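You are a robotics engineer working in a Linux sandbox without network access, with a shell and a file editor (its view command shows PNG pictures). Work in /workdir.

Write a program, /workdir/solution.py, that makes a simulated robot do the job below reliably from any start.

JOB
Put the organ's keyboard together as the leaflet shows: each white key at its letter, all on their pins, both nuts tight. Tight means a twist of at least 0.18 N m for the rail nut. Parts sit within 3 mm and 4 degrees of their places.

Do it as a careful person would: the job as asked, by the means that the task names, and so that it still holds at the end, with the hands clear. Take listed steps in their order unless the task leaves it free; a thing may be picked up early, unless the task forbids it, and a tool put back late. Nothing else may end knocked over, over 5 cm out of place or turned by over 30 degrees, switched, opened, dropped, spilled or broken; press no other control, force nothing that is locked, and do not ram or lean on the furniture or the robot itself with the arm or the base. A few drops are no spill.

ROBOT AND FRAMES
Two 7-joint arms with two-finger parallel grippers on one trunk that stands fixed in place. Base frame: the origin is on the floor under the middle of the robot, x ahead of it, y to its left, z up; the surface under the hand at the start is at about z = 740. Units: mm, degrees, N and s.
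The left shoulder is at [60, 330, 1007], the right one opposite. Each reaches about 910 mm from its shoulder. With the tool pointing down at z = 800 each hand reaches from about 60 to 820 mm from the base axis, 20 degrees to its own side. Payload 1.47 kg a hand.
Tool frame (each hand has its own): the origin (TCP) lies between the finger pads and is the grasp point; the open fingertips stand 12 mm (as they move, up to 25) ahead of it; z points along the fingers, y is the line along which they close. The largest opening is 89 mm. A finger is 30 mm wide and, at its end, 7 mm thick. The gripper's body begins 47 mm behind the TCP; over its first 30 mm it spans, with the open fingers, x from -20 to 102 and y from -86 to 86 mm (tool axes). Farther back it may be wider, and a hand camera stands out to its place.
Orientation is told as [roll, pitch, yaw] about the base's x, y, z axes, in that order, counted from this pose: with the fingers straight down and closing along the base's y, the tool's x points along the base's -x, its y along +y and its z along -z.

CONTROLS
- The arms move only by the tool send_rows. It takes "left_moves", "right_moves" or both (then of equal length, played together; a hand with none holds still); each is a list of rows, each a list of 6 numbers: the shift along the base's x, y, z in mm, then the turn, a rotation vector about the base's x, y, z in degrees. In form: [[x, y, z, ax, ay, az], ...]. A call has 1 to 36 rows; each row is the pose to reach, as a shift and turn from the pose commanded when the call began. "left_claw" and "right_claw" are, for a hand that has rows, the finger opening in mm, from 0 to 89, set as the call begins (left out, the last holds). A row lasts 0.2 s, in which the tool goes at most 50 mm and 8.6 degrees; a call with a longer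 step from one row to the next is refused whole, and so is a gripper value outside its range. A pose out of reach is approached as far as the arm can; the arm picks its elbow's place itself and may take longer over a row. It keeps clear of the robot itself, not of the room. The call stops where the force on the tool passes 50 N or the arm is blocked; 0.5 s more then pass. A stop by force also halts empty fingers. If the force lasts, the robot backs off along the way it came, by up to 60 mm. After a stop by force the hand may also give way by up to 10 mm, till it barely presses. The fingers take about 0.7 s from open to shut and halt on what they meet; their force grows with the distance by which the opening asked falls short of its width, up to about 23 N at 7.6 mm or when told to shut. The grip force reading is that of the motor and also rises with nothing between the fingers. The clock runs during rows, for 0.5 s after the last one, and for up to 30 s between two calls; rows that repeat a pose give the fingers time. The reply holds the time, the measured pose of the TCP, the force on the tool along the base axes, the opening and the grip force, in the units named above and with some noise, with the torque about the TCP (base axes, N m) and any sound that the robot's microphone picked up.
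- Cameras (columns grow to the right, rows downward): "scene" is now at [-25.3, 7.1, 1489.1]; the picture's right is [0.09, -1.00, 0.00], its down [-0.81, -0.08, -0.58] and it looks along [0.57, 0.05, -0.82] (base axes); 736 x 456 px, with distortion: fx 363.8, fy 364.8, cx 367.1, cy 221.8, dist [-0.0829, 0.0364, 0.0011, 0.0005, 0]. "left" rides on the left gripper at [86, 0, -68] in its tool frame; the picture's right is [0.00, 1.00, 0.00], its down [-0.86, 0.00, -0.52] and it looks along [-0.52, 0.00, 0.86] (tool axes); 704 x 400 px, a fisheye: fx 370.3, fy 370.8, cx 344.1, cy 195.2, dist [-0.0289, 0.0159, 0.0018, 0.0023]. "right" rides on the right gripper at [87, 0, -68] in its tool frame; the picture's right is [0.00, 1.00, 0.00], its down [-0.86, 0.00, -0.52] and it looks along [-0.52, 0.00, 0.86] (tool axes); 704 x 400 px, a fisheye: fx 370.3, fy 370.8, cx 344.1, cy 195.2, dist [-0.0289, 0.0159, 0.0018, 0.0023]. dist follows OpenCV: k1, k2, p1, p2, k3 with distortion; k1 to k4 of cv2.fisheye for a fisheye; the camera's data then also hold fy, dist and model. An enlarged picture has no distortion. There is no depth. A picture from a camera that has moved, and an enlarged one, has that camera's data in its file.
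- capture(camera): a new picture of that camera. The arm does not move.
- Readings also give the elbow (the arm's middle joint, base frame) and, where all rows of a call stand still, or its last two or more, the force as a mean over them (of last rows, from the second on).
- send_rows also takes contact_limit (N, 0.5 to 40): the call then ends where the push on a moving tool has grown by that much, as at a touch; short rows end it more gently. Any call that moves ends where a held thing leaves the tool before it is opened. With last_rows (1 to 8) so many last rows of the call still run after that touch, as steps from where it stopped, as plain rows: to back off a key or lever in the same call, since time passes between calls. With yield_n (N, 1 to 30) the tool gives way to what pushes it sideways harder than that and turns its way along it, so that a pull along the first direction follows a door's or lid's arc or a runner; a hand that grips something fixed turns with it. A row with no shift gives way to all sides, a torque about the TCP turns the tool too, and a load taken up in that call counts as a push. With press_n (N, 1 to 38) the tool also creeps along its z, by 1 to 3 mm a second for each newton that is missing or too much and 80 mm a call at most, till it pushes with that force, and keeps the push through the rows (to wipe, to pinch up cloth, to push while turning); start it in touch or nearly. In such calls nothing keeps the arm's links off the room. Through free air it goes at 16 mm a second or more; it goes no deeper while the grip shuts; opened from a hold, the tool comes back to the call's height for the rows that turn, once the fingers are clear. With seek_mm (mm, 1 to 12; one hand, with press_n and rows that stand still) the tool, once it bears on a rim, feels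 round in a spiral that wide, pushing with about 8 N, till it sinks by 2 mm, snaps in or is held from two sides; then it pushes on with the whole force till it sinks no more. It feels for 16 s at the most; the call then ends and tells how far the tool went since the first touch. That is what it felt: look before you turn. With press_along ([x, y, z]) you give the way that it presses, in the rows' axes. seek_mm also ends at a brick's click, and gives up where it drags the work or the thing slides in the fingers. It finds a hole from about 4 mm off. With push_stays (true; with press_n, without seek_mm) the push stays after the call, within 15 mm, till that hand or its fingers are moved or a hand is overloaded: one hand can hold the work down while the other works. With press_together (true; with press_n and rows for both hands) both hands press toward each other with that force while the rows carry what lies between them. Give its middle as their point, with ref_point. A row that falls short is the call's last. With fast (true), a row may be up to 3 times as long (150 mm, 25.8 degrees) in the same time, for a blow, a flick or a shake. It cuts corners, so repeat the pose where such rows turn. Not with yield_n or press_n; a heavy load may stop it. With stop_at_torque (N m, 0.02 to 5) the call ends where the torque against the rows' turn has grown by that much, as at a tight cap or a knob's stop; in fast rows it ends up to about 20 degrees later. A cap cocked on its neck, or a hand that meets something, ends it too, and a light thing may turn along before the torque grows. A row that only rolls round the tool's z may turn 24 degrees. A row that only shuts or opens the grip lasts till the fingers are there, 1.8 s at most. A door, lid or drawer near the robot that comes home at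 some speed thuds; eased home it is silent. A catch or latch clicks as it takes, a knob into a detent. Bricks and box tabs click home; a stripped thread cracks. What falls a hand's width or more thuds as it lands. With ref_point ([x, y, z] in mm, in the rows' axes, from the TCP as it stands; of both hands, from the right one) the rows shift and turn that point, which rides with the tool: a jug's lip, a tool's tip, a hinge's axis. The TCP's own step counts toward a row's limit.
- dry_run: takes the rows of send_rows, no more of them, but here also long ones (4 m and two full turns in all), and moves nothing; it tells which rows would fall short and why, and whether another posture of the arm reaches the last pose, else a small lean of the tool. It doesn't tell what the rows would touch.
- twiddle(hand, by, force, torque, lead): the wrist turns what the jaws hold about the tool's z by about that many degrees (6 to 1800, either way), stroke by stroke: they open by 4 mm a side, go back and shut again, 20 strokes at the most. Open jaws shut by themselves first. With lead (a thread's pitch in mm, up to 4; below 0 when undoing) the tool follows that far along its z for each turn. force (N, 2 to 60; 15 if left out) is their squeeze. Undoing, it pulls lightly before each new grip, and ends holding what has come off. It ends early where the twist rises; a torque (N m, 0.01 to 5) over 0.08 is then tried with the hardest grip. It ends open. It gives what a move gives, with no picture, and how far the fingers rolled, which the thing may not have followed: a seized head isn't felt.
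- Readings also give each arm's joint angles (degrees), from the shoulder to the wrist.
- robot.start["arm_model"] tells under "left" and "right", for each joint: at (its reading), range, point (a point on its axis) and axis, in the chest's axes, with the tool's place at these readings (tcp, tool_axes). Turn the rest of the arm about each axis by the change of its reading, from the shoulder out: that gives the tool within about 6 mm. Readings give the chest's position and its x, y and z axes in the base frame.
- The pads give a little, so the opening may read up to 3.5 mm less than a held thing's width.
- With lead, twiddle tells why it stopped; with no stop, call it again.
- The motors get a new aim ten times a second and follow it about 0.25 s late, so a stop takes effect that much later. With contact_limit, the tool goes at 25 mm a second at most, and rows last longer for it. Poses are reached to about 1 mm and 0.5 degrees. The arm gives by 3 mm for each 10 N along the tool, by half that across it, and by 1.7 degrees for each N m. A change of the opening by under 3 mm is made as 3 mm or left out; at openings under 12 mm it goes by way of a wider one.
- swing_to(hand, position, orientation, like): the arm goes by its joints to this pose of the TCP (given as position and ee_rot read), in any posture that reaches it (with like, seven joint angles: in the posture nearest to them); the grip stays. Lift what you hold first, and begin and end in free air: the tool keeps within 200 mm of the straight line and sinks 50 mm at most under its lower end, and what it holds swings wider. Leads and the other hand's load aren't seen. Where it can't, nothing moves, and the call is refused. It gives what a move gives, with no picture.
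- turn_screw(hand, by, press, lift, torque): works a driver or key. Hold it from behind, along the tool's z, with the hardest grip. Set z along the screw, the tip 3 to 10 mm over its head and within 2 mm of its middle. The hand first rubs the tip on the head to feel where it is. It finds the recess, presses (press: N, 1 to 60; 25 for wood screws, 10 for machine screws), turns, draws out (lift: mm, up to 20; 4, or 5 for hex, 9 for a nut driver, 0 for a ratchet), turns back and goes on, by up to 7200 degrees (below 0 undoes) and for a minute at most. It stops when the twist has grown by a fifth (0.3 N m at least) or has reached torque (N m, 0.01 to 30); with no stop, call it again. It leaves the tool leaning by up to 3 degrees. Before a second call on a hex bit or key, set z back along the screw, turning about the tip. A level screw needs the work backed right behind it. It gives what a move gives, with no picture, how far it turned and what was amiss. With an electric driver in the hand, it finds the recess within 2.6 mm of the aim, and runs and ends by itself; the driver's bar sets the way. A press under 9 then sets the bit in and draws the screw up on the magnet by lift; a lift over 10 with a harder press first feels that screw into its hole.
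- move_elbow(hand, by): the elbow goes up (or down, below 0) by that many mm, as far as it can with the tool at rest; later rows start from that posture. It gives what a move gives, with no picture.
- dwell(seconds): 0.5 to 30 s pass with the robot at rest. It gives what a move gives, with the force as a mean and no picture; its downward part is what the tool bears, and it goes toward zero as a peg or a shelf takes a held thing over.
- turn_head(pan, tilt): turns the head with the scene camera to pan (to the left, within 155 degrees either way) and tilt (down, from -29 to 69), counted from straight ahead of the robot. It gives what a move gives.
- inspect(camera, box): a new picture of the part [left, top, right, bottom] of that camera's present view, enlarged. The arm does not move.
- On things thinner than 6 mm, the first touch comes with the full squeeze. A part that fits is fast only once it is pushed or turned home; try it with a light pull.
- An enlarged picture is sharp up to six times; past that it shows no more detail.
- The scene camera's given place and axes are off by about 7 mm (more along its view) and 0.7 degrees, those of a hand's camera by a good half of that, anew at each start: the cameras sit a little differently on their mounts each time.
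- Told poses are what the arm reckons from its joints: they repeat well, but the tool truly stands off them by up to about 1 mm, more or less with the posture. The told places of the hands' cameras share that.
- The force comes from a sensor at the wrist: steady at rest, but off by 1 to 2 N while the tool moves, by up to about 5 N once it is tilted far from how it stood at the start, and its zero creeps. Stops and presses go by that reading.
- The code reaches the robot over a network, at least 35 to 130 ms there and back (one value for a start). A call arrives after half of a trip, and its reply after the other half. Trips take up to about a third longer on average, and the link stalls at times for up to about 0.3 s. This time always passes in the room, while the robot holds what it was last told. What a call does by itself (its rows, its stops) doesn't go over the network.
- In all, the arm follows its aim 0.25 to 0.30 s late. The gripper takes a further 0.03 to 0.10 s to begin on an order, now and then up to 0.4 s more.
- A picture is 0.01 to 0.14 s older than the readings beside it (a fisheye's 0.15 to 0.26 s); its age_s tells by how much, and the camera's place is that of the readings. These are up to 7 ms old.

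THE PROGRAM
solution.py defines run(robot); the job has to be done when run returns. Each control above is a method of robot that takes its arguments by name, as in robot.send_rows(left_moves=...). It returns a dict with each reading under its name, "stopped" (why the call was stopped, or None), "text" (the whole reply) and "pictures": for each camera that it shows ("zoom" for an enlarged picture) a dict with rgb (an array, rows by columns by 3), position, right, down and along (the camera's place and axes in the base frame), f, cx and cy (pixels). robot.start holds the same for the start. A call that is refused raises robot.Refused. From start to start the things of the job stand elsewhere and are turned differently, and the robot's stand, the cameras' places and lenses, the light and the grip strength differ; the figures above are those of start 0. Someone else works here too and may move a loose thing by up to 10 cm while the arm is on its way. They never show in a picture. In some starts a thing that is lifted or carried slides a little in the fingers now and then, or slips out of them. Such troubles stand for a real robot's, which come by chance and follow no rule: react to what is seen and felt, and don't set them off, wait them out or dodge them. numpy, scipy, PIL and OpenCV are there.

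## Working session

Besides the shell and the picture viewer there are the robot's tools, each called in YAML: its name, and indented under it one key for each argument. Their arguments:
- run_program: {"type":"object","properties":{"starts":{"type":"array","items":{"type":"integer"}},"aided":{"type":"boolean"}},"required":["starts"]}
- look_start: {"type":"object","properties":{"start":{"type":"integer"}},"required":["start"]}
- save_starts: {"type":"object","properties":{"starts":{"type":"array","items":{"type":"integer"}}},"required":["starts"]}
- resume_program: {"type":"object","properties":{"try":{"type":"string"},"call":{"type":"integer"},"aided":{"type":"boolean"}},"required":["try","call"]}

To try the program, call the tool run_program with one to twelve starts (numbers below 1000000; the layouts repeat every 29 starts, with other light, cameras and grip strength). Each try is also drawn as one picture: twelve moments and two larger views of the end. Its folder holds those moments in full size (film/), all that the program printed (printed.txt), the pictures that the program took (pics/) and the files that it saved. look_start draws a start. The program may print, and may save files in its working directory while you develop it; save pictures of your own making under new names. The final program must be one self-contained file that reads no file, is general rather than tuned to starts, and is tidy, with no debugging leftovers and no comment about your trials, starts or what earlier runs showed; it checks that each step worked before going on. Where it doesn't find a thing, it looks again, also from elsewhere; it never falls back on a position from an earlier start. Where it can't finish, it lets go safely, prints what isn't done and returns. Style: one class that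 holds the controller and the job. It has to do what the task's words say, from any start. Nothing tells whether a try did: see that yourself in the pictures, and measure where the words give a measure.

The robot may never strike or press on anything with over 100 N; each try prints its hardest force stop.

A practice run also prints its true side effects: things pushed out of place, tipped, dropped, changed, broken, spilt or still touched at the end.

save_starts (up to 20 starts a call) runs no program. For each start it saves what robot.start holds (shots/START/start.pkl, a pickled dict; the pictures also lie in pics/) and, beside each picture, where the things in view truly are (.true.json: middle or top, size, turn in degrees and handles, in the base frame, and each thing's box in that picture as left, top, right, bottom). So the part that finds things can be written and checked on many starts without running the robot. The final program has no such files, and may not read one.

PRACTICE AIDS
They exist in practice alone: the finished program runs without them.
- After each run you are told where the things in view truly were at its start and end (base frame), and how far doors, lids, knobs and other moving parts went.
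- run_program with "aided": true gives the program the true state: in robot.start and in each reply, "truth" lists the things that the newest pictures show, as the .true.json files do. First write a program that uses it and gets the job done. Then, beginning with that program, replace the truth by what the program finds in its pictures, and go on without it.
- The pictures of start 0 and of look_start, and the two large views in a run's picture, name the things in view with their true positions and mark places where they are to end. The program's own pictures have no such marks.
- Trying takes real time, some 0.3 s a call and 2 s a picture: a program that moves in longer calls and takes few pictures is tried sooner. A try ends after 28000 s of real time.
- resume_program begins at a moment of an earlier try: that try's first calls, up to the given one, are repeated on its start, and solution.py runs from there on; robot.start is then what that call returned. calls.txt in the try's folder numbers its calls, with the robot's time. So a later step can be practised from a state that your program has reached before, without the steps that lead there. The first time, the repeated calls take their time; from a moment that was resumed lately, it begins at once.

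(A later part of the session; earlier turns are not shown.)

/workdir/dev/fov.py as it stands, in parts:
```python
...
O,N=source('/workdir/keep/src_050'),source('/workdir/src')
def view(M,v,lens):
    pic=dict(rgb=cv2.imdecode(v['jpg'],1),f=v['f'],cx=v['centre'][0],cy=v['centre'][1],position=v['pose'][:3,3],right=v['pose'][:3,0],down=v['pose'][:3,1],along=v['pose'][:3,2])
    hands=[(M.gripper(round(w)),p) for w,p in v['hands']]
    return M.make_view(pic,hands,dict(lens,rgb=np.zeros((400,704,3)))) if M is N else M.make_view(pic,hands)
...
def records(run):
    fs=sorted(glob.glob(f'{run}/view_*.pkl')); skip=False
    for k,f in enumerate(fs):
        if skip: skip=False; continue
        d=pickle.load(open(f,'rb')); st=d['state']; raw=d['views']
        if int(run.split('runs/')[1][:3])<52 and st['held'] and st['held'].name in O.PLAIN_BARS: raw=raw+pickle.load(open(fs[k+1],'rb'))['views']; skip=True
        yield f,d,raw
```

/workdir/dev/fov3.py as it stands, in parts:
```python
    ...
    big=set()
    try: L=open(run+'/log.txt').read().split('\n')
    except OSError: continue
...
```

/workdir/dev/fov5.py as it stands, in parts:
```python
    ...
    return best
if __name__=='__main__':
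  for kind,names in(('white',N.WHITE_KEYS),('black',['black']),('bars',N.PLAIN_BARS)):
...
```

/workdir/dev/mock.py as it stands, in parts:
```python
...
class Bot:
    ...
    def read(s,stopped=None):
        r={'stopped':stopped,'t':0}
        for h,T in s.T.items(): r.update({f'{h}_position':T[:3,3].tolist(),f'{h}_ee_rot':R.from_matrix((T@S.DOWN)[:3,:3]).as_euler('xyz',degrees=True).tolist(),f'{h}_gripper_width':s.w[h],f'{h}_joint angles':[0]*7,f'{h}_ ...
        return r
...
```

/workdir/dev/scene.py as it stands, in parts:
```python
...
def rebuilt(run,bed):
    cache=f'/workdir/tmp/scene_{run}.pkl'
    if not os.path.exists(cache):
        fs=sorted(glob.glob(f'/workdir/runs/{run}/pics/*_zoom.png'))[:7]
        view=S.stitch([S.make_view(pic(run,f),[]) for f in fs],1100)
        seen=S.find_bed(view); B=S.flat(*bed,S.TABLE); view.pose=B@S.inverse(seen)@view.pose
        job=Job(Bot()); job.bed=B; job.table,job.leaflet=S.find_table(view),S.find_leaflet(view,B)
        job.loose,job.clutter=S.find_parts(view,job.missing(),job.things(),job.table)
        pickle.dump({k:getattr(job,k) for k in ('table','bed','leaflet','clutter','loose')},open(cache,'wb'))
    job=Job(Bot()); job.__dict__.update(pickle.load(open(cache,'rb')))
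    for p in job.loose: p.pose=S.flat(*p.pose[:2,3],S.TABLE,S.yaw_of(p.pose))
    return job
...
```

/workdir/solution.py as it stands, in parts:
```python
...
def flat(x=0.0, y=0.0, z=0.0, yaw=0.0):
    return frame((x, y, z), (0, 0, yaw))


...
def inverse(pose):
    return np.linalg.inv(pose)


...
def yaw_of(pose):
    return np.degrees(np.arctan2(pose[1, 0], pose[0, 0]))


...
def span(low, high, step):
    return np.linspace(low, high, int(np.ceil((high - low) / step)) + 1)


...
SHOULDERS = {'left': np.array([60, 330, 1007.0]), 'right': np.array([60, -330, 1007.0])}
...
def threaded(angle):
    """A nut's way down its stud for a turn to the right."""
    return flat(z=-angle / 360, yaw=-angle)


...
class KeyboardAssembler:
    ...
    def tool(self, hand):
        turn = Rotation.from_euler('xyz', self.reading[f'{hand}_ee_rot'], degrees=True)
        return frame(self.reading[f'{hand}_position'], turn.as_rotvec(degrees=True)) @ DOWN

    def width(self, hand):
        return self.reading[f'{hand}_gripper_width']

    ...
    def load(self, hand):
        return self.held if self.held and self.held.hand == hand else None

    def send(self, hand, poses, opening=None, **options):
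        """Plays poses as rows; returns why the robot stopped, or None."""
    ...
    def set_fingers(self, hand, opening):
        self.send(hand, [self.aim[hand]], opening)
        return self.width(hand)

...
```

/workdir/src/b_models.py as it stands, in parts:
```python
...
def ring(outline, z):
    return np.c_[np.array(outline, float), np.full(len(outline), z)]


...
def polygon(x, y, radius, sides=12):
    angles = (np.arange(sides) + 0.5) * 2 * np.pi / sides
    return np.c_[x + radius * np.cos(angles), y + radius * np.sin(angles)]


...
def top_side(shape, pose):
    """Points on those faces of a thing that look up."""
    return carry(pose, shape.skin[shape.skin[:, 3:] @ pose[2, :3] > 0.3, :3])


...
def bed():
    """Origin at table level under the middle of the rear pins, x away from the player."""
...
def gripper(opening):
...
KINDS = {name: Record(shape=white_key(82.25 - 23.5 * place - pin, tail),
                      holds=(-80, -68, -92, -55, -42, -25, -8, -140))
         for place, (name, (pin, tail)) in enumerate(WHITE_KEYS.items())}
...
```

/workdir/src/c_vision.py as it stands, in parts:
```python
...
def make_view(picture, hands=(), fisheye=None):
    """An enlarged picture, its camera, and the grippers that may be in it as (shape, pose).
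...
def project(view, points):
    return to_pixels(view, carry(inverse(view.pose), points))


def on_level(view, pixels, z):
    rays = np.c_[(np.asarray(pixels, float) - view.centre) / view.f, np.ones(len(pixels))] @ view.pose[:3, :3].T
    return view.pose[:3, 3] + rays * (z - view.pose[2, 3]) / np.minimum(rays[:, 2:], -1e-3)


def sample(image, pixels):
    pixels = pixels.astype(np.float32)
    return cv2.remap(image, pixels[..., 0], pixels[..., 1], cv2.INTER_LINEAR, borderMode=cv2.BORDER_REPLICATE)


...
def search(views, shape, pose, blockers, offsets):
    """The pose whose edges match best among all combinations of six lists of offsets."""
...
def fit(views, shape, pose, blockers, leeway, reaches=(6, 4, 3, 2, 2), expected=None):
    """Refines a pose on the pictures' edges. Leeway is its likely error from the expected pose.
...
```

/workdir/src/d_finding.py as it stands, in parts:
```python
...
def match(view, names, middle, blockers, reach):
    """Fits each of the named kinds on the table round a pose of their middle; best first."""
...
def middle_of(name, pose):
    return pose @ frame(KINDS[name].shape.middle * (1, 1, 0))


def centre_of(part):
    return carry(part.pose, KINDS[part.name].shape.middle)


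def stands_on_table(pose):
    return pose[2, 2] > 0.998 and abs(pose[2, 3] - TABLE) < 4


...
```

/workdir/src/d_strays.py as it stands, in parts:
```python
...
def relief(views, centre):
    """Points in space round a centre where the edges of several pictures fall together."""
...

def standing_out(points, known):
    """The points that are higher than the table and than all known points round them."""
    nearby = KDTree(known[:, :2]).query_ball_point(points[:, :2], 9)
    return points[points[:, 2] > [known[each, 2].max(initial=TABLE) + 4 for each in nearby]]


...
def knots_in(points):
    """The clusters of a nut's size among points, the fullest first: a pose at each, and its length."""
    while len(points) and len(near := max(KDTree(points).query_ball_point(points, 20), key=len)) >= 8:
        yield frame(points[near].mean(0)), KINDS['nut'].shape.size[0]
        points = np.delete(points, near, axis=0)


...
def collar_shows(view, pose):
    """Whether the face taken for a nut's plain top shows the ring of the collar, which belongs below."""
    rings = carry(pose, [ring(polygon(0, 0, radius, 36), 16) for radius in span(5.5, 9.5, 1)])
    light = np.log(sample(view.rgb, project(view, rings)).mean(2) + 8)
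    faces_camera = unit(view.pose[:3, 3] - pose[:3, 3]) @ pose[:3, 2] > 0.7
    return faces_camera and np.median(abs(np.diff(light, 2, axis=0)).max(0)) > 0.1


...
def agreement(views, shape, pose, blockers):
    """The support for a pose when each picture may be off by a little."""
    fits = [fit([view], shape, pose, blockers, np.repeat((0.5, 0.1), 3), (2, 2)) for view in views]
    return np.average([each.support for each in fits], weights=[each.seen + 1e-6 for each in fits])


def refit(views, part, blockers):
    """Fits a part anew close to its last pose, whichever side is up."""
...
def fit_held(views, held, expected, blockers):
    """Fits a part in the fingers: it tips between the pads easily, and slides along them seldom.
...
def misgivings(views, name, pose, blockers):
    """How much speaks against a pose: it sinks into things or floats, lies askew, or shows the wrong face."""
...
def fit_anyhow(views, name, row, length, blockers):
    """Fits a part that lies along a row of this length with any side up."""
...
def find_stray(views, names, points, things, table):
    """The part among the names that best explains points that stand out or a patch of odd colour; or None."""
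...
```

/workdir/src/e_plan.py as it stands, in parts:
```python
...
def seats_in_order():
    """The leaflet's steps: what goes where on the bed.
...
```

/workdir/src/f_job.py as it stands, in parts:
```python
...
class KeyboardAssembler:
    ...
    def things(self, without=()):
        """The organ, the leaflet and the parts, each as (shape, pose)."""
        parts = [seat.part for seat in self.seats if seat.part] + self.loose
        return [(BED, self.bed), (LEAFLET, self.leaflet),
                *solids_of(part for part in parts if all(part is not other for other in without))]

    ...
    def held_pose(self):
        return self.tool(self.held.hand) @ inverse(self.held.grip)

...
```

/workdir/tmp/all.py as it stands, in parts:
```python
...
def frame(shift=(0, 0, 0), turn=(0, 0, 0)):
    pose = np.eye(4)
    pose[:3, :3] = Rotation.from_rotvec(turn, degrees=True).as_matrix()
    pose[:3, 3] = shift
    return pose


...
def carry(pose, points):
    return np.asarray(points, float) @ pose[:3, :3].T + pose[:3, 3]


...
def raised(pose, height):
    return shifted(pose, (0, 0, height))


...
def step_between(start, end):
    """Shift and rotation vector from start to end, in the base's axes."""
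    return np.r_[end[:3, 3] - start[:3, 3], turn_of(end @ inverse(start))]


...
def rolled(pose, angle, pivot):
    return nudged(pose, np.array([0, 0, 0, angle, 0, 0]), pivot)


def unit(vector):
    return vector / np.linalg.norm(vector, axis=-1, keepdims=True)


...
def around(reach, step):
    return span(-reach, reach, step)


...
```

View /workdir/runs/055_start82/film.png

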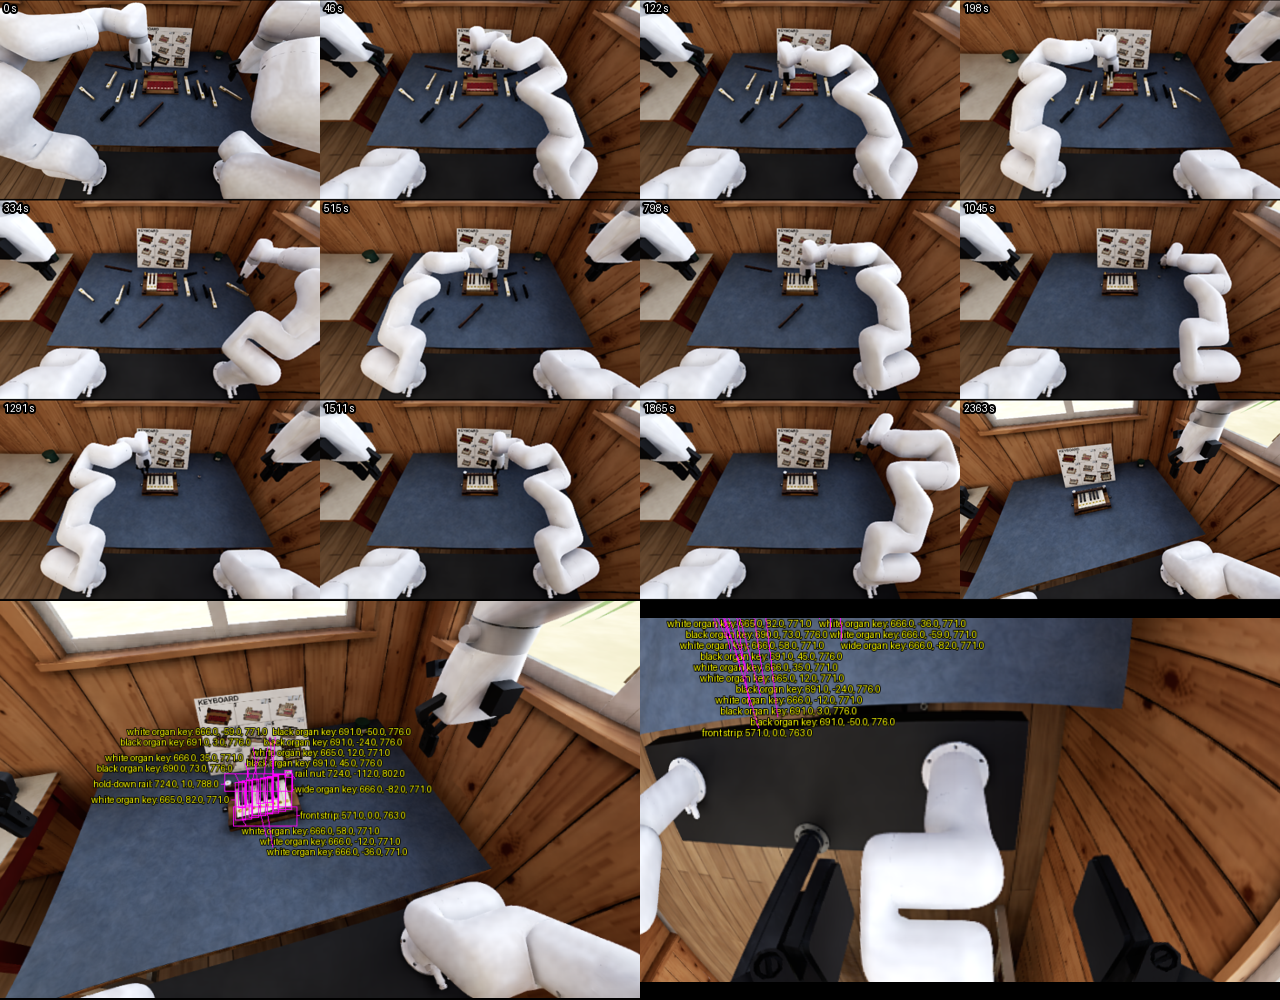

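```bash
cd /workdir; cat > dev/x_strokes.py <<'E'
def run(robot):
    job = KeyboardAssembler.__new__(KeyboardAssembler)
    job.robot, job.reading, job.held, job.failed = robot, robot.start, None, []
    job.aim = {h: job.tool(h) for h in SHOULDERS}
    log = open('log.txt', 'w', buffering=1)
    def nut():
        r = robot.capture(camera='scene'); job.reading = r
        return [(t.get('middle'), t.get('turn')) for t in r.get('truth', []) if 'nut' in str(t.get('name'))] or r.get('truth', [])[-1:]
    hand = 'right'; start = job.aim[hand]
    print('tool', start.round(2).tolist(), job.reading['right_joint angles'], file=log)
    print(nut(), file=log)
    axis = flat(724.1, -111.9, 793.3)
    at = lambda turn: axis @ threaded(turn) @ inverse(axis) @ start
    for k in range(36):
        idle = job.reading['right_moment']
        w = job.set_fingers(hand, 0); shut = job.reading['right_moment']; gf = job.reading['right_grip_force']; F = job.reading['right_force']
        limit = max(0.04, 0.2 + idle[2] - shut[2])
        stopped = job.send(hand, [at(t) for t in span(0, 120, 6)[1:]], stop_at_torque=limit)
        end, w2, F2 = job.reading['right_moment'], job.width(hand), job.reading['right_force']
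        turned = np.clip(-yaw_of(job.aim[hand] @ inverse(start)), 1, 120)
        job.set_fingers(hand, 34); job.send(hand, [at(t) for t in span(0, turned, 8)[-2::-1]] + [start])
        print(k, 'idle', idle[2], 'shut', shut[2], f'limit {limit:.2f}', 'end', end[2], 'w', w, w2, 'gf', gf, 'F', F, F2, f'turned {turned:.0f}', bool(stopped), nut(), file=log)
E
python3 - <<'E'
import glob
src=''.join(open(f).read() for f in sorted(glob.glob('/workdir/src/*.py')))+open('/workdir/dev/x_strokes.py').read()
open('/workdir/solution.py','w').write(src); compile(src,'s','exec')
E
python3 -c "
import json,glob
f=sorted(glob.glob('/workdir/shots/*/pics/*scene.true.json'))[0]; d=json.load(open(f)); print(str(d)[-600:])"
```

```text
], 'yaw': 98.0, 'tilt': 0, 'foot_top_z': [740.0, 758.0], 'box': [464, 176, 488, 230]}, {'name': 'front strip', 'centre': [380.0, -37.0, 751.0], 'size': [220.0, 10.0, 22.0], 'yaw': -117.0, 'tilt': 0, 'foot_top_z': [740.0, 762.0], 'box': [358, 242, 444, 294]}, {'name': 'hold-down rail', 'centre': [505.0, 438.0, 746.0], 'size': [252.0, 18.0, 12.0], 'yaw': 4.0, 'tilt': 0, 'foot_top_z': [740.0, 752.0], 'box': [202, 172, 236, 252]}, {'name': 'rail nut', 'centre': [829.0, -398.0, 748.0], 'size': [25.0, 25.0, 16.0], 'yaw': -107.0, 'tilt': 0, 'foot_top_z': [740.0, 756.0], 'box': [521, 142, 531, 150]}]}
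```

```bash
cd /workdir; sed -i "s/(t.get('middle'), t.get('turn'))/(t.get('centre'), t.get('yaw'))/" dev/x_strokes.py solution.py; python3 -c "compile(open('/workdir/solution.py').read(),'s','exec')"
```

```text
(no output)
```

resume_program:
  try: "055_start82"
  call: 695
  aided: true

```text
start 82: the program crashed; ended at 1463 s after 1 calls; force stops 0; side effects: none; picture: runs/056_start82/film.png
truly, at the start (base frame, mm): white organ key middle [600.0, -290.0, 749.0], turned -87.0 degrees; black organ key middle [393.0, 334.0, 754.0], turned -120.0 degrees; white organ key middle [689.0, 372.0, 749.0], turned -101.0 degrees; black organ key middle [621.0, 230.0, 754.0], turned -88.0 degrees; white organ key middle [599.0, 189.0, 749.0], turned -94.0 degrees; white organ key middle [564.0, -501.0, 749.0], turned 136.0 degrees; black organ key middle [569.0, -247.0, 754.0], turned -87.0 degrees; white organ key middle [552.0, 525.0, 749.0], turned 143.0 degrees; black organ key middle [596.0, -329.0, 754.0], turned -89.0 degrees; white organ key middle [536.0, -366.0, 749.0], turned -90.0 degrees; black organ key middle [769.0, -245.0, 754.0], turned -158.0 degrees; white organ key middle [562.0, 282.0, 749.0], turned -95.0 degrees; wide organ key middle [638.0, -197.0, 749.0], turned -88.0 degrees; front strip middle [394.0, 53.0, 751.0], turned 140.0 degrees; hold-down rail middle [838.0, 354.0, 746.0], turned 74.0 degrees; rail nut middle [787.0, -372.0, 748.0], turned 132.0 degrees
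truly, at the end (base frame, mm): white organ key middle [665.0, 82.0, 771.0], turned -90.0 degrees; black organ key middle [690.0, 73.0, 776.0], turned -90.0 degrees; white organ key middle [666.0, 58.0, 771.0], turned -90.0 degrees; black organ key middle [691.0, 45.0, 776.0], turned -90.0 degrees; white organ key middle [666.0, 35.0, 771.0], turned -90.0 degrees; white organ key middle [665.0, 12.0, 771.0], turned -90.0 degrees; black organ key middle [691.0, -24.0, 776.0], turned -90.0 degrees; white organ key middle [666.0, -12.0, 771.0], turned -90.0 degrees; black organ key middle [691.0, 3.0, 776.0], turned -90.0 degrees; white organ key middle [666.0, -36.0, 771.0], turned -90.0 degrees; black organ key middle [691.0, -50.0, 776.0], turned -90.0 degrees; white organ key middle [666.0, -59.0, 771.0], turned -90.0 degrees; wide organ key middle [666.0, -82.0, 771.0], turned -90.0 degrees; front strip middle [571.0, 0.0, 763.0], turned 90.0 degrees; hold-down rail middle [724.0, 1.0, 788.0], turned 90.0 degrees; rail nut middle [724.0, -113.0, 802.0], turned 45.0 degrees
Traceback (most recent call last):
  File "solution.py", line 2033, in run
    idle = job.reading['right_moment']
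           ~~~~~~~~~~~^^^^^^^^^^^^^^^^
KeyError: 'right_moment'
```

```bash
cd /workdir; python3 - <<'E'
import glob,re,cv2,numpy as np,os
run='runs/055_start82'
calls=[l.split() for l in open(run+'/calls.txt')]
insp=[int(c[0]) for c in calls if c and c[-1]=='inspect']
pics=sorted(glob.glob(run+'/pics/*_zoom.png'),key=lambda f:int(os.path.basename(f).split('_')[0]))
print(len(insp),len(pics))
m=dict(zip(insp,pics))
sel=[c for c in insp if 630<=c<=695]; print([(c,os.path.basename(m[c])) for c in sel])
ims=[]
for c in [633,636,645,654,657,668,676,681,684,690,694,818]:
    im=cv2.imread(m[c]); h,w=im.shape[:2]
    im=(255*(im/255.)**.75).astype(np.uint8)
    im=cv2.resize(im[130:640,100:610] if h>=700 else im,(400,400),interpolation=cv2.INTER_AREA); cv2.putText(im,str(c),(5,22),0,.7,(0,255,255),2); ims.append(im)
cv2.imwrite('tmp/n82.jpg',np.vstack([np.hstack(ims[i:i+4]) for i in (0,4,8)]),[1,92])
E
```

```text
214 214
[(633, '688_zoom.png'), (636, '691_zoom.png'), (638, '693_zoom.png'), (640, '695_zoom.png'), (642, '697_zoom.png'), (645, '700_zoom.png'), (654, '710_zoom.png'), (657, '713_zoom.png'), (668, '724_zoom.png'), (670, '726_zoom.png'), (672, '728_zoom.png'), (674, '730_zoom.png'), (676, '732_zoom.png'), (681, '738_zoom.png'), (683, '740_zoom.png'), (684, '741_zoom.png'), (690, '747_zoom.png'), (694, '751_zoom.png')]
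```

View /workdir/tmp/n82.jpg

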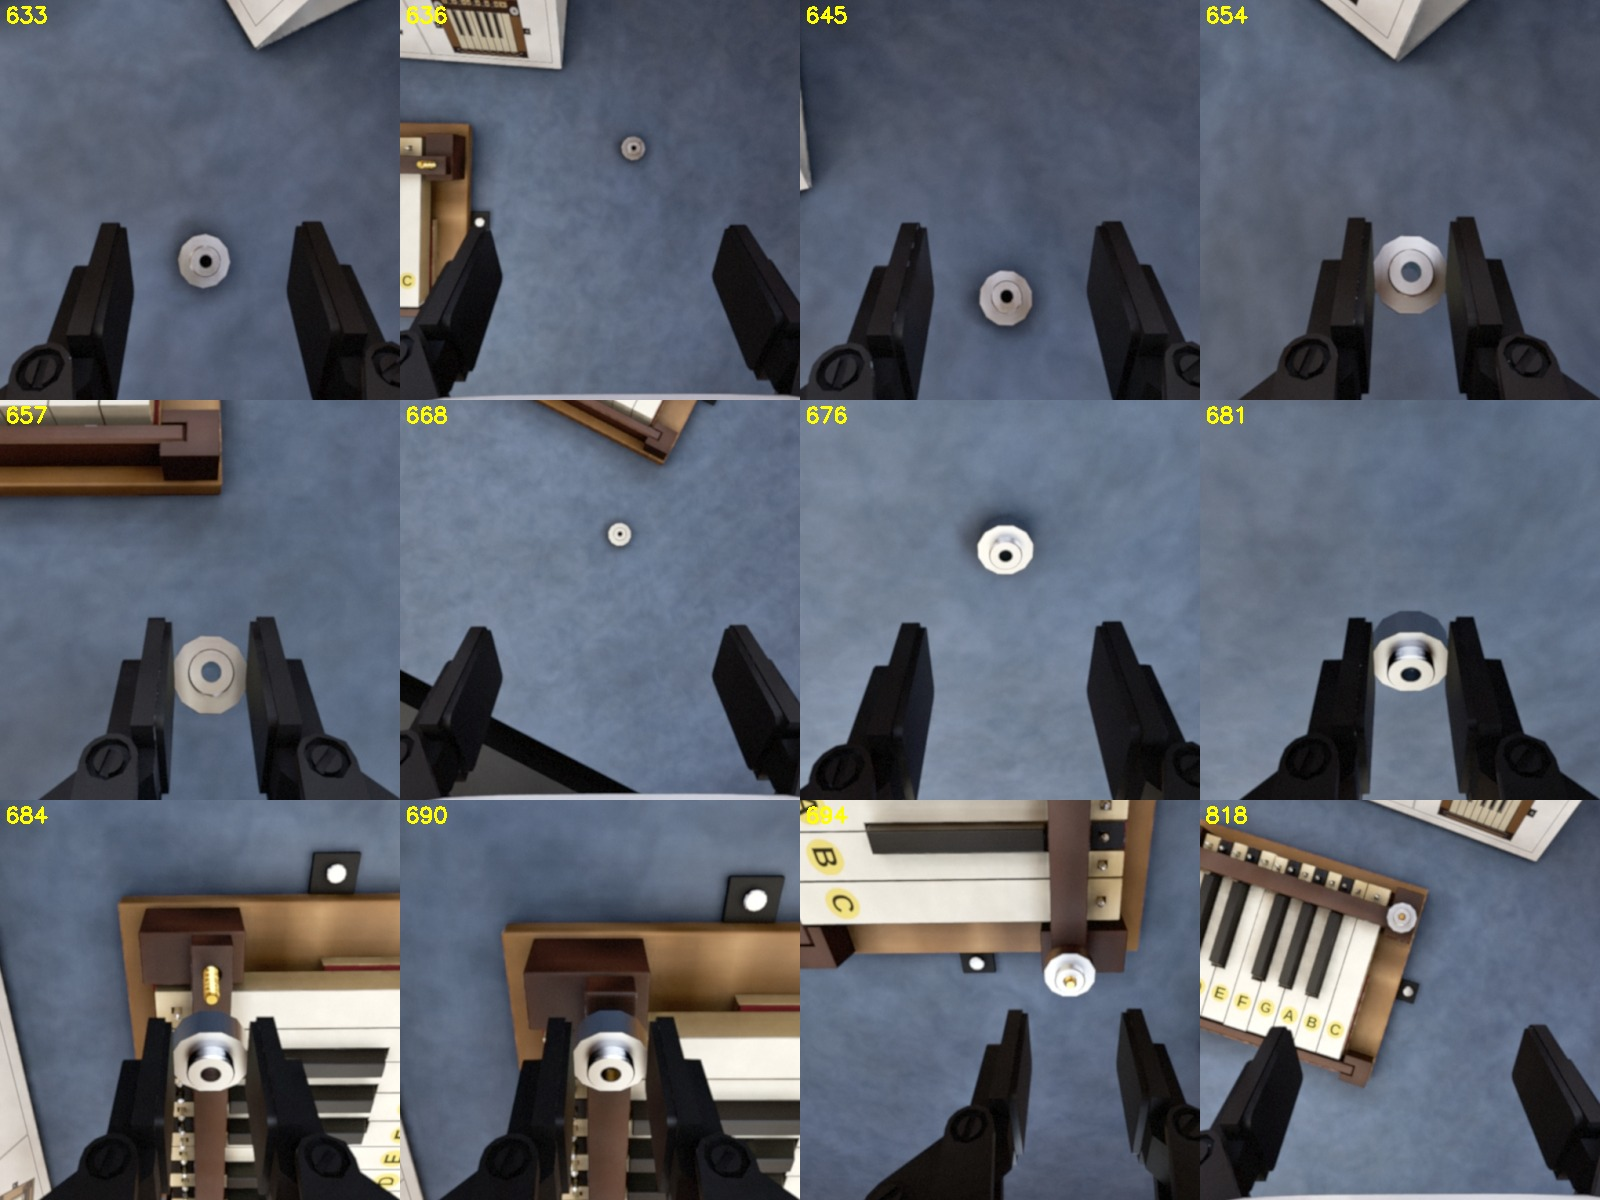

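```bash
cd /workdir; cat > dev/collar.py <<'E'
"collects close views of nuts (sight and held) with a fitted pose"
import sys,os,json; sys.path.insert(0,'/workdir/dev')
from fov import *
from multiprocessing import Pool
def one(run):
    out=[]
    log=open(run+'/log.txt').read() if os.path.exists(run+'/log.txt') else ''
    sights={m for m in re.findall(r'fit (\d{4}) nut:',log)}
    lens0=None
    fs=sorted(glob.glob(run+'/view_*.pkl'))
    for f in fs[len(fs)*2//3 if len(fs)>60 else 0:]:
        try: d=pickle.load(open(f,'rb'))
        except Exception: continue
        st=d['state']; c=f[-8:-4]; held=st['held']
        if not (c in sights or held and held.name=='nut'): continue
        raw=d['views'][0]
        v=view(O,raw,None); v.fisheye=None
        j=job(N,d,[v]); sh=N.KINDS['nut'].shape
        if held and held.name=='nut':
            kind='held'; pose=N.fit_held([v],held,j.held_pose(),[]).pose
        else:
            kind='sight'; tool=j.tool(d['hand'])
            parts=[p for p in j.loose if p.name=='nut']
            if not parts: continue
            part=min(parts,key=lambda p:np.linalg.norm(N.centre_of(p)-tool[:3,3]))
            fd=N.match(v,['nut'],N.middle_of('nut',part.pose),[],(9,9,15))[0] if N.stands_on_table(part.pose) else N.refit([v],part,[])
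            if fd.support<0.3: continue
            pose=fd.pose
        u=N.project(v,N.carry(pose,sh.middle)[None])[0].astype(int); 
        if u.min()<75 or u.max()>628: continue
        v.rgb=v.rgb[u[1]-75:u[1]+75,u[0]-75:u[0]+75].copy(); v.centre=v.centre-(u-75); v.hands=[]
        out.append(dict(tag=f'{run[-12:].split("/")[-1]}:{c}',kind=kind,view=v,pose=pose))
    return out
if __name__=='__main__':
    runs=sorted(r for r in glob.glob('/workdir/runs/0[345]*') if glob.glob(r+'/view_*.pkl'))
    print(len(runs),os.cpu_count())
    def safe(r):
        try: return one(r)
        except Exception as e: print(r,repr(e)); return []
    data=[x for r in runs for x in safe(r)]
    print(len(data)); pickle.dump(data,open('/workdir/tmp/collar.pkl','wb'))
E
time python3 dev/collar.py; cat runs/055_start82/pics/732_zoom.json
```

```text
64 2
708
{"position": [546.2, -120.5, 910.8], "right": [-0.0084, -1.0, 0.0006], "down": [-0.8548, 0.0074, 0.519], "along": [-0.519, 0.0038, -0.8548], "f": 521.6, "cx": 349.9, "cy": 341.0, "age_s": 0.225}
real	3m22.996s
user	3m7.256s
sys	0m12.133s
```

```bash
cd /workdir; cat > dev/collar2.py <<'E'
import sys,os,json; sys.path.insert(0,'/workdir/dev')
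from fov import *
data=pickle.load(open('/workdir/tmp/collar.pkl','rb'))
sh=N.KINDS['nut'].shape
# the views of the failed try, fitted as upright
for c,n,xy in ((633,688,None),(645,700,None),(676,732,None)):
    p=json.load(open(f'/workdir/runs/055_start82/pics/{n}_zoom.json')); p['rgb']=cv2.imread(f'/workdir/runs/055_start82/pics/{n}_zoom.png')[...,::-1]
    v=N.make_view(p); g=v.rgb.mean(2); g[:150]=0; g[:,:250]=0; g[:,450:]=0; g[600:]=0; g[:260]=0
    _,_,_,u=cv2.minMaxLoc(cv2.GaussianBlur(g,(0,0),14)); x,y,_=N.on_level(v,[u],753)[0]
    fd=N.match(v,['nut'],N.flat(x,y,740),[],(9,9,15))[0]; print(c,fd.support,fd.pose[:3,3])
    u=N.project(v,N.carry(fd.pose,sh.middle)[None])[0].astype(int); v.rgb=v.rgb[u[1]-75:u[1]+75,u[0]-75:u[0]+75].copy(); v.centre=v.centre-(u-75)
    data.append(dict(tag=f'055_82:{c}',kind='sight',view=v,pose=fd.pose))
def score(v,pose):
    "marks on the face that looks at the camera"
    if N.unit(v.pose[:3,3]-pose[:3,3])@pose[:3,2]<0: pose=N.rolled(pose,180,sh.middle)
    facing=N.unit(v.pose[:3,3]-pose[:3,3])@pose[:3,2]
    rings=N.carry(pose,[N.ring(N.polygon(0,0,r,36),16) for r in N.span(5,10.5,.5)])
    light=np.log(N.sample(v.rgb,N.project(v,rings)).mean(2)+8)
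    return facing,np.median(abs(light[2:]-2*light[1:-1]+light[:-2]).max(0)),np.median(abs(light[4:]-2*light[2:-2]+light[:-4]).max(0)),N.collar_shows(v,pose)
rows=[(score(d['view'],d['pose']),d) for d in data]
for kind in ('sight','held'):
    sel=sorted([r for r in rows if r[1]['kind']==kind and r[0][0]>.6],key=lambda r:-r[0][2])
    s=np.array([r[0][2] for r in sel]); print(kind,len(sel),np.round(s[:45],2).tolist(),np.percentile(s,(10,50,90)).round(3).tolist())
    ims=[]
    for sc,d in sel[:40]:
        im=np.ascontiguousarray((255*(d['view'].rgb/255)**.8).astype(np.uint8)[...,::-1])
        cv2.putText(im,f'{sc[2]:.2f} {sc[1]:.2f} {int(sc[3])} f{sc[0]:.2f}',(2,12),0,.42,(0,255,255),1); cv2.putText(im,d['tag'][-16:],(2,146),0,.4,(0,255,255),1); ims.append(im)
    cv2.imwrite(f'/workdir/tmp/collar_{kind}.png',np.vstack([np.hstack(ims[i:i+10]) for i in range(0,40,10)]))
pickle.dump(data,open('/workdir/tmp/collar2.pkl','wb'))
E
python3 dev/collar2.py
```

```text
633 0.47423765409892465 [ 748.7 -313.3  738.7]
645 0.5852334004250581 [ 744.2 -316.3  737.9]
676 0.5555931649658692 [ 458.2 -123.9  736.9]
sight 184 [0.9200000166893005, 0.8600000143051147, 0.7599999904632568, 0.6800000071525574, 0.4699999988079071, 0.4300000071525574, 0.38999998569488525, 0.10000000149011612, 0.09000000357627869, 0.09000000357627869, 0.09000000357627869, 0.07999999821186066, 0.07000000029802322, 0.07000000029802322, 0.07000000029802322, 0.07000000029802322, 0.07000000029802322, 0.07000000029802322, 0.05999999865889549, 0.05999999865889549, 0.05999999865889549, 0.05999999865889549, 0.05999999865889549, 0.05999999865889549, 0.05999999865889549, 0.05999999865889549, 0.05999999865889549, 0.05999999865889549, 0.05999999865889549, 0.05999999865889549, 0.05000000074505806, 0.05000000074505806, 0.05000000074505806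, 0.05000000074505806, 0.05000000074505806, 0.05000000074505806, 0.05000000074505806, 0.05000000074505806, 0.05000000074505806, 0.05000000074505806, 0.05000000074505806, 0.05000000074505806, 0.05000000074505806, 0.05000000074505806, 0.05000000074505806] [0.012, 0.029, 0.063]
held 494 [1.850000023841858, 1.7899999618530273, 1.5499999523162842, 1.3799999952316284, 1.149999976158142, 1.1299999952316284, 1.0800000429153442, 1.0399999618530273, 1.0, 0.3199999928474426, 0.3199999928474426, 0.30000001192092896, 0.28999999165534973, 0.28999999165534973, 0.2800000011920929, 0.25999999046325684, 0.23999999463558197, 0.23000000417232513, 0.20999999344348907, 0.20999999344348907, 0.20999999344348907, 0.20000000298023224, 0.20000000298023224, 0.1899999976158142, 0.1899999976158142, 0.1899999976158142, 0.1899999976158142, 0.18000000715255737, 0.18000000715255737, 0.18000000715255737, 0.18000000715255737, 0.17000000178813934, 0.1599999964237213, 0.1599999964237213, 0.1599999964237213, 0.1599999964237213, 0.1599999964237213, 0.15000000596046448, 0.15000000596046448, 0.15000000596046448, 0.15000000596046448, 0.15000000596046448, 0.15000000596046448, 0.15000000596046448, 0.15000000596046448] [0.024, 0.06, 0.144]
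```

View /workdir/tmp/collar_sight.png

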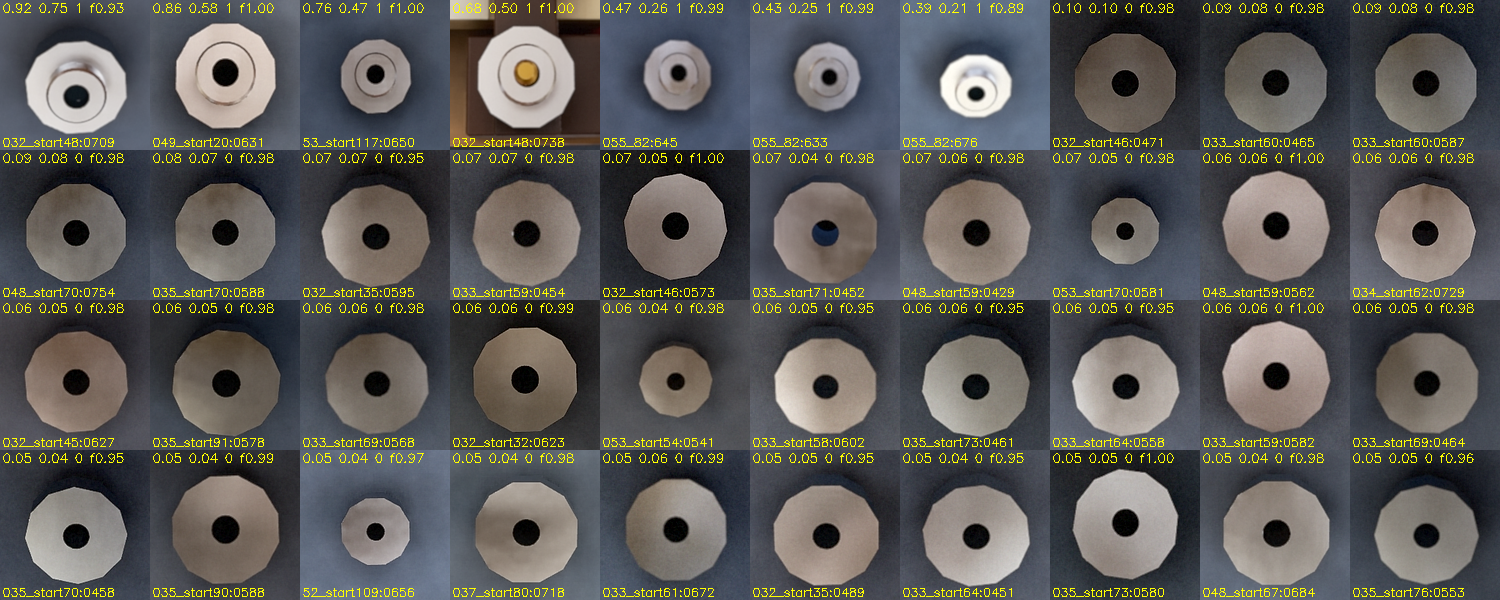

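View /workdir/tmp/collar_held.png

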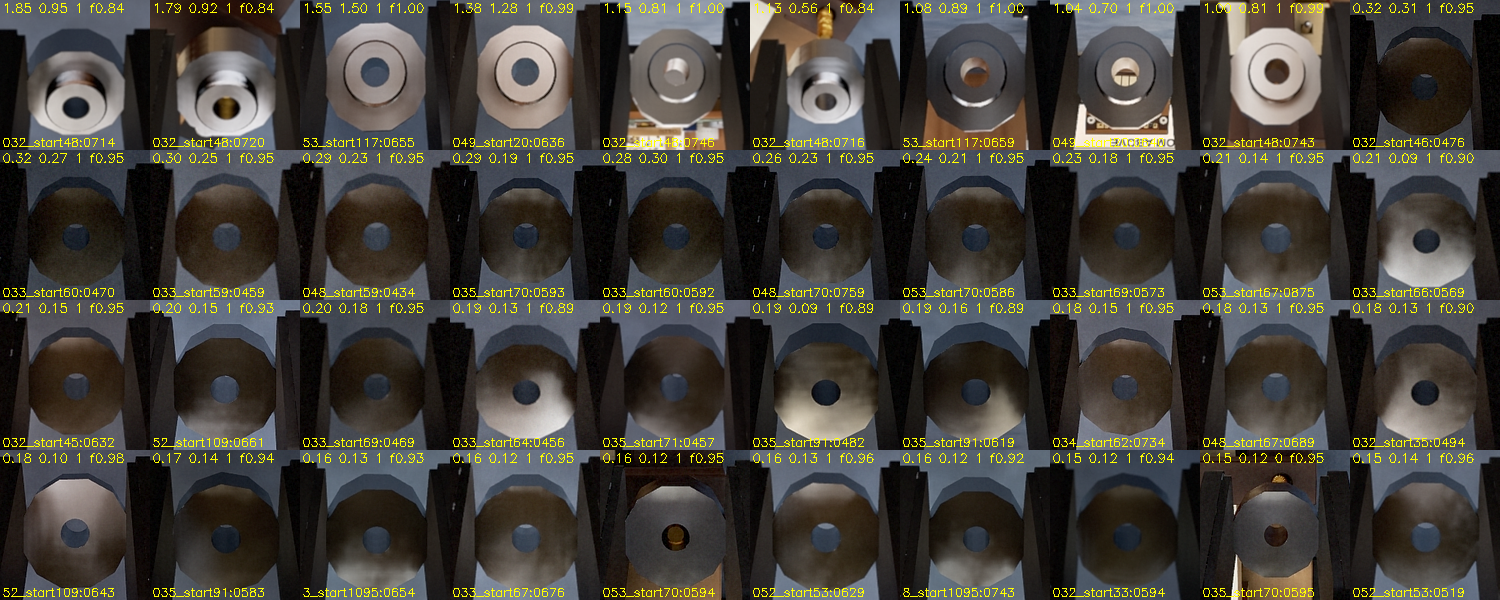

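```bash
cd /workdir; cat > dev/n82.py <<'E'
import sys,os,json,time; sys.path.insert(0,'/workdir/dev')
from fov import *
run='/workdir/runs/055_start82'
insp=[int(l.split()[0]) for l in open(run+'/calls.txt') if l.split()[-1]=='inspect']
pics=dict(zip(insp,sorted(glob.glob(run+'/pics/*_zoom.png'),key=lambda f:int(os.path.basename(f).split('_')[0]))))
lens=json.load(open(run+'/pics/000_right.json')); lens['rgb']=np.zeros((400,704,3))
def load(c):
    p=json.load(open(pics[c][:-4]+'.json')); p['rgb']=cv2.imread(pics[c])[...,::-1]
    v=N.make_view(p,(),lens); v.hands=[(N.gripper(89),v.pose@N.inverse(N.HAND_CAMERA))]; return v
j=N.KeyboardAssembler.__new__(N.KeyboardAssembler); j.seats=N.seats_in_order(); j.loose=[]; j.bed=N.flat(740.3,0,740); j.leaflet=N.flat(850,0,740); j.table=(np.array([200,-700]),np.array([1050,800]))
for s in j.seats[:-1]: s.part=N.Record(name=s.name,pose=j.bed@s.poses[0])
j.seats[-2].part.pose=N.raised(j.seats[-2].part.pose,-6.7)
sh=N.KINDS['nut'].shape
def bed_fix(views):
    v=views[0]; off=N.around(10,1),N.around(10,1),N.around(6,2),N.STILL,N.STILL,N.around(1,.5)
    b=N.fit(views,N.BED,N.search(views,N.BED,j.bed,j.things()[1:],off),j.things()[1:],(5,5,5,1,1,1)); print(' bed',b.support,N.step_between(j.bed,b.pose))
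    for v in views: v.pose=j.bed@N.inverse(b.pose)@v.pose; v.hands=[(N.gripper(89),v.pose@N.inverse(N.HAND_CAMERA))]
if __name__=='__main__':
    views=[load(c) for c in (818,820,822,824)]; bed_fix(views)
    centre=np.array([724,-112,740.]); pts=N.relief(views,centre); things=j.things()
    known=np.concatenate([N.top_side(*t) for t in things]); out=N.standing_out(pts,known)
    print('standing',len(out),'near',(np.hypot(*(out[:,:2]-centre[:2]).T)<20).sum())
    for row,l in list(N.knots_in(out))[:8]: print(' knot',row[:3,3])
    for row in (N.frame((724,-112,806)),):
        f=N.fit_anyhow(views,'nut',row,25,things); print(f.support,f.pose[:3,3],f.pose[2,:3])
    up=N.flat(724.4,-111.9,793.3); dn=N.rolled(up,180,sh.middle)
    for name,p in (('up',up),('down',dn)):
        best=max((N.fit(views,sh,p@N.flat(yaw=y),things,np.repeat((2,8),3),(4,3,3,2,2)) for y in (0,10,20)),key=lambda e:e.support)
        print(name,best.support,best.seen,1.3*len(sh.points),N.agreement(views,sh,best.pose,things),N.misgivings(views,'nut',best.pose,things),best.pose[:3,3],[N.collar_shows(v,best.pose) for v in views])
    r=N.find_stray(views,['nut'],pts,things,j.table); print(r and (r.support,r.pose))
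    for cs,xy in (((636,638,640,642),(746,-315)),((668,670,672,674),(459,-123))):
        views=[load(c) for c in cs]; up=N.flat(*xy,740)
        for name,p in (('up',up),('down',N.rolled(up,180,sh.middle))):
            p=N.search(views,sh,p,[],(N.around(9,1),N.around(9,1),N.around(6,1.5),N.STILL,N.STILL,N.around(15,7.5)))
            best=N.fit(views,sh,p,[],np.repeat((4,8),3),(4,3,3,2,2))
            rings=N.carry(best.pose,[N.ring(N.polygon(0,0,r,36),16) for r in N.span(5.5,9.5,1)])
            marks=[np.median(abs(np.diff(np.log(N.sample(v.rgb,N.project(v,rings)).mean(2)+8),2,axis=0)).max(0)) for v in views]
            print(cs[0],name,'agree %.2f'%N.agreement(views,sh,best.pose,[]),'doubt %.2f'%N.misgivings(views,'nut',best.pose,things),N.carry(best.pose,sh.middle),np.round(marks,3).tolist())
E
python3 dev/n82.py
```

```text
 bed 0.6402967967999961 [-1.8 -5.3 -7.4 -0.7  0.   0.5]
standing 1043 near 56
 knot [ 859.5 -160.6  783.8]
 knot [ 844.2 -175.   754.6]
 knot [ 873.3 -129.2  803.9]
 knot [ 869.9 -185.3  801.9]
 knot [ 848.5 -129.3  761.1]
 knot [ 853.6 -222.8  780.9]
 knot [608.6  50.4 785.1]
 knot [ 878.4 -161.6  816.2]
0.4828675971427968 [ 724.8 -111.9  812.6] [-0.  0. -1.]
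up 0.595467293599803 288 234.0 0.657179009674705 0.4726748688914815 [ 724.4 -112.5  792.2] [np.True_, np.True_, np.True_, np.True_]
down 0.5366413869345835 448 234.0 0.5659572376461973 0.0939568345323741 [ 724.8 -111.9  811.9] [np.False_, np.False_, np.False_, np.False_]
None
636 up agree 0.70 doubt 0.52 [ 743.4 -316.3  740.1] [0.13600000739097595, 0.1340000033378601, 0.11800000071525574, 0.11900000274181366]
636 down agree 0.62 doubt 0.11 [ 743.4 -316.2  744.2] [0.12200000137090683, 0.1080000028014183, 0.12200000137090683, 0.13899999856948853]
668 up agree 0.69 doubt 0.30 [ 459.9 -124.7  739.9] [0.10899999737739563, 0.0860000029206276, 0.10000000149011612, 0.09399999678134918]
668 down agree 0.58 doubt 0.09 [ 460.  -124.6  744.6] [0.09099999815225601, 0.0989999994635582, 0.10999999940395355, 0.08799999952316284]
```

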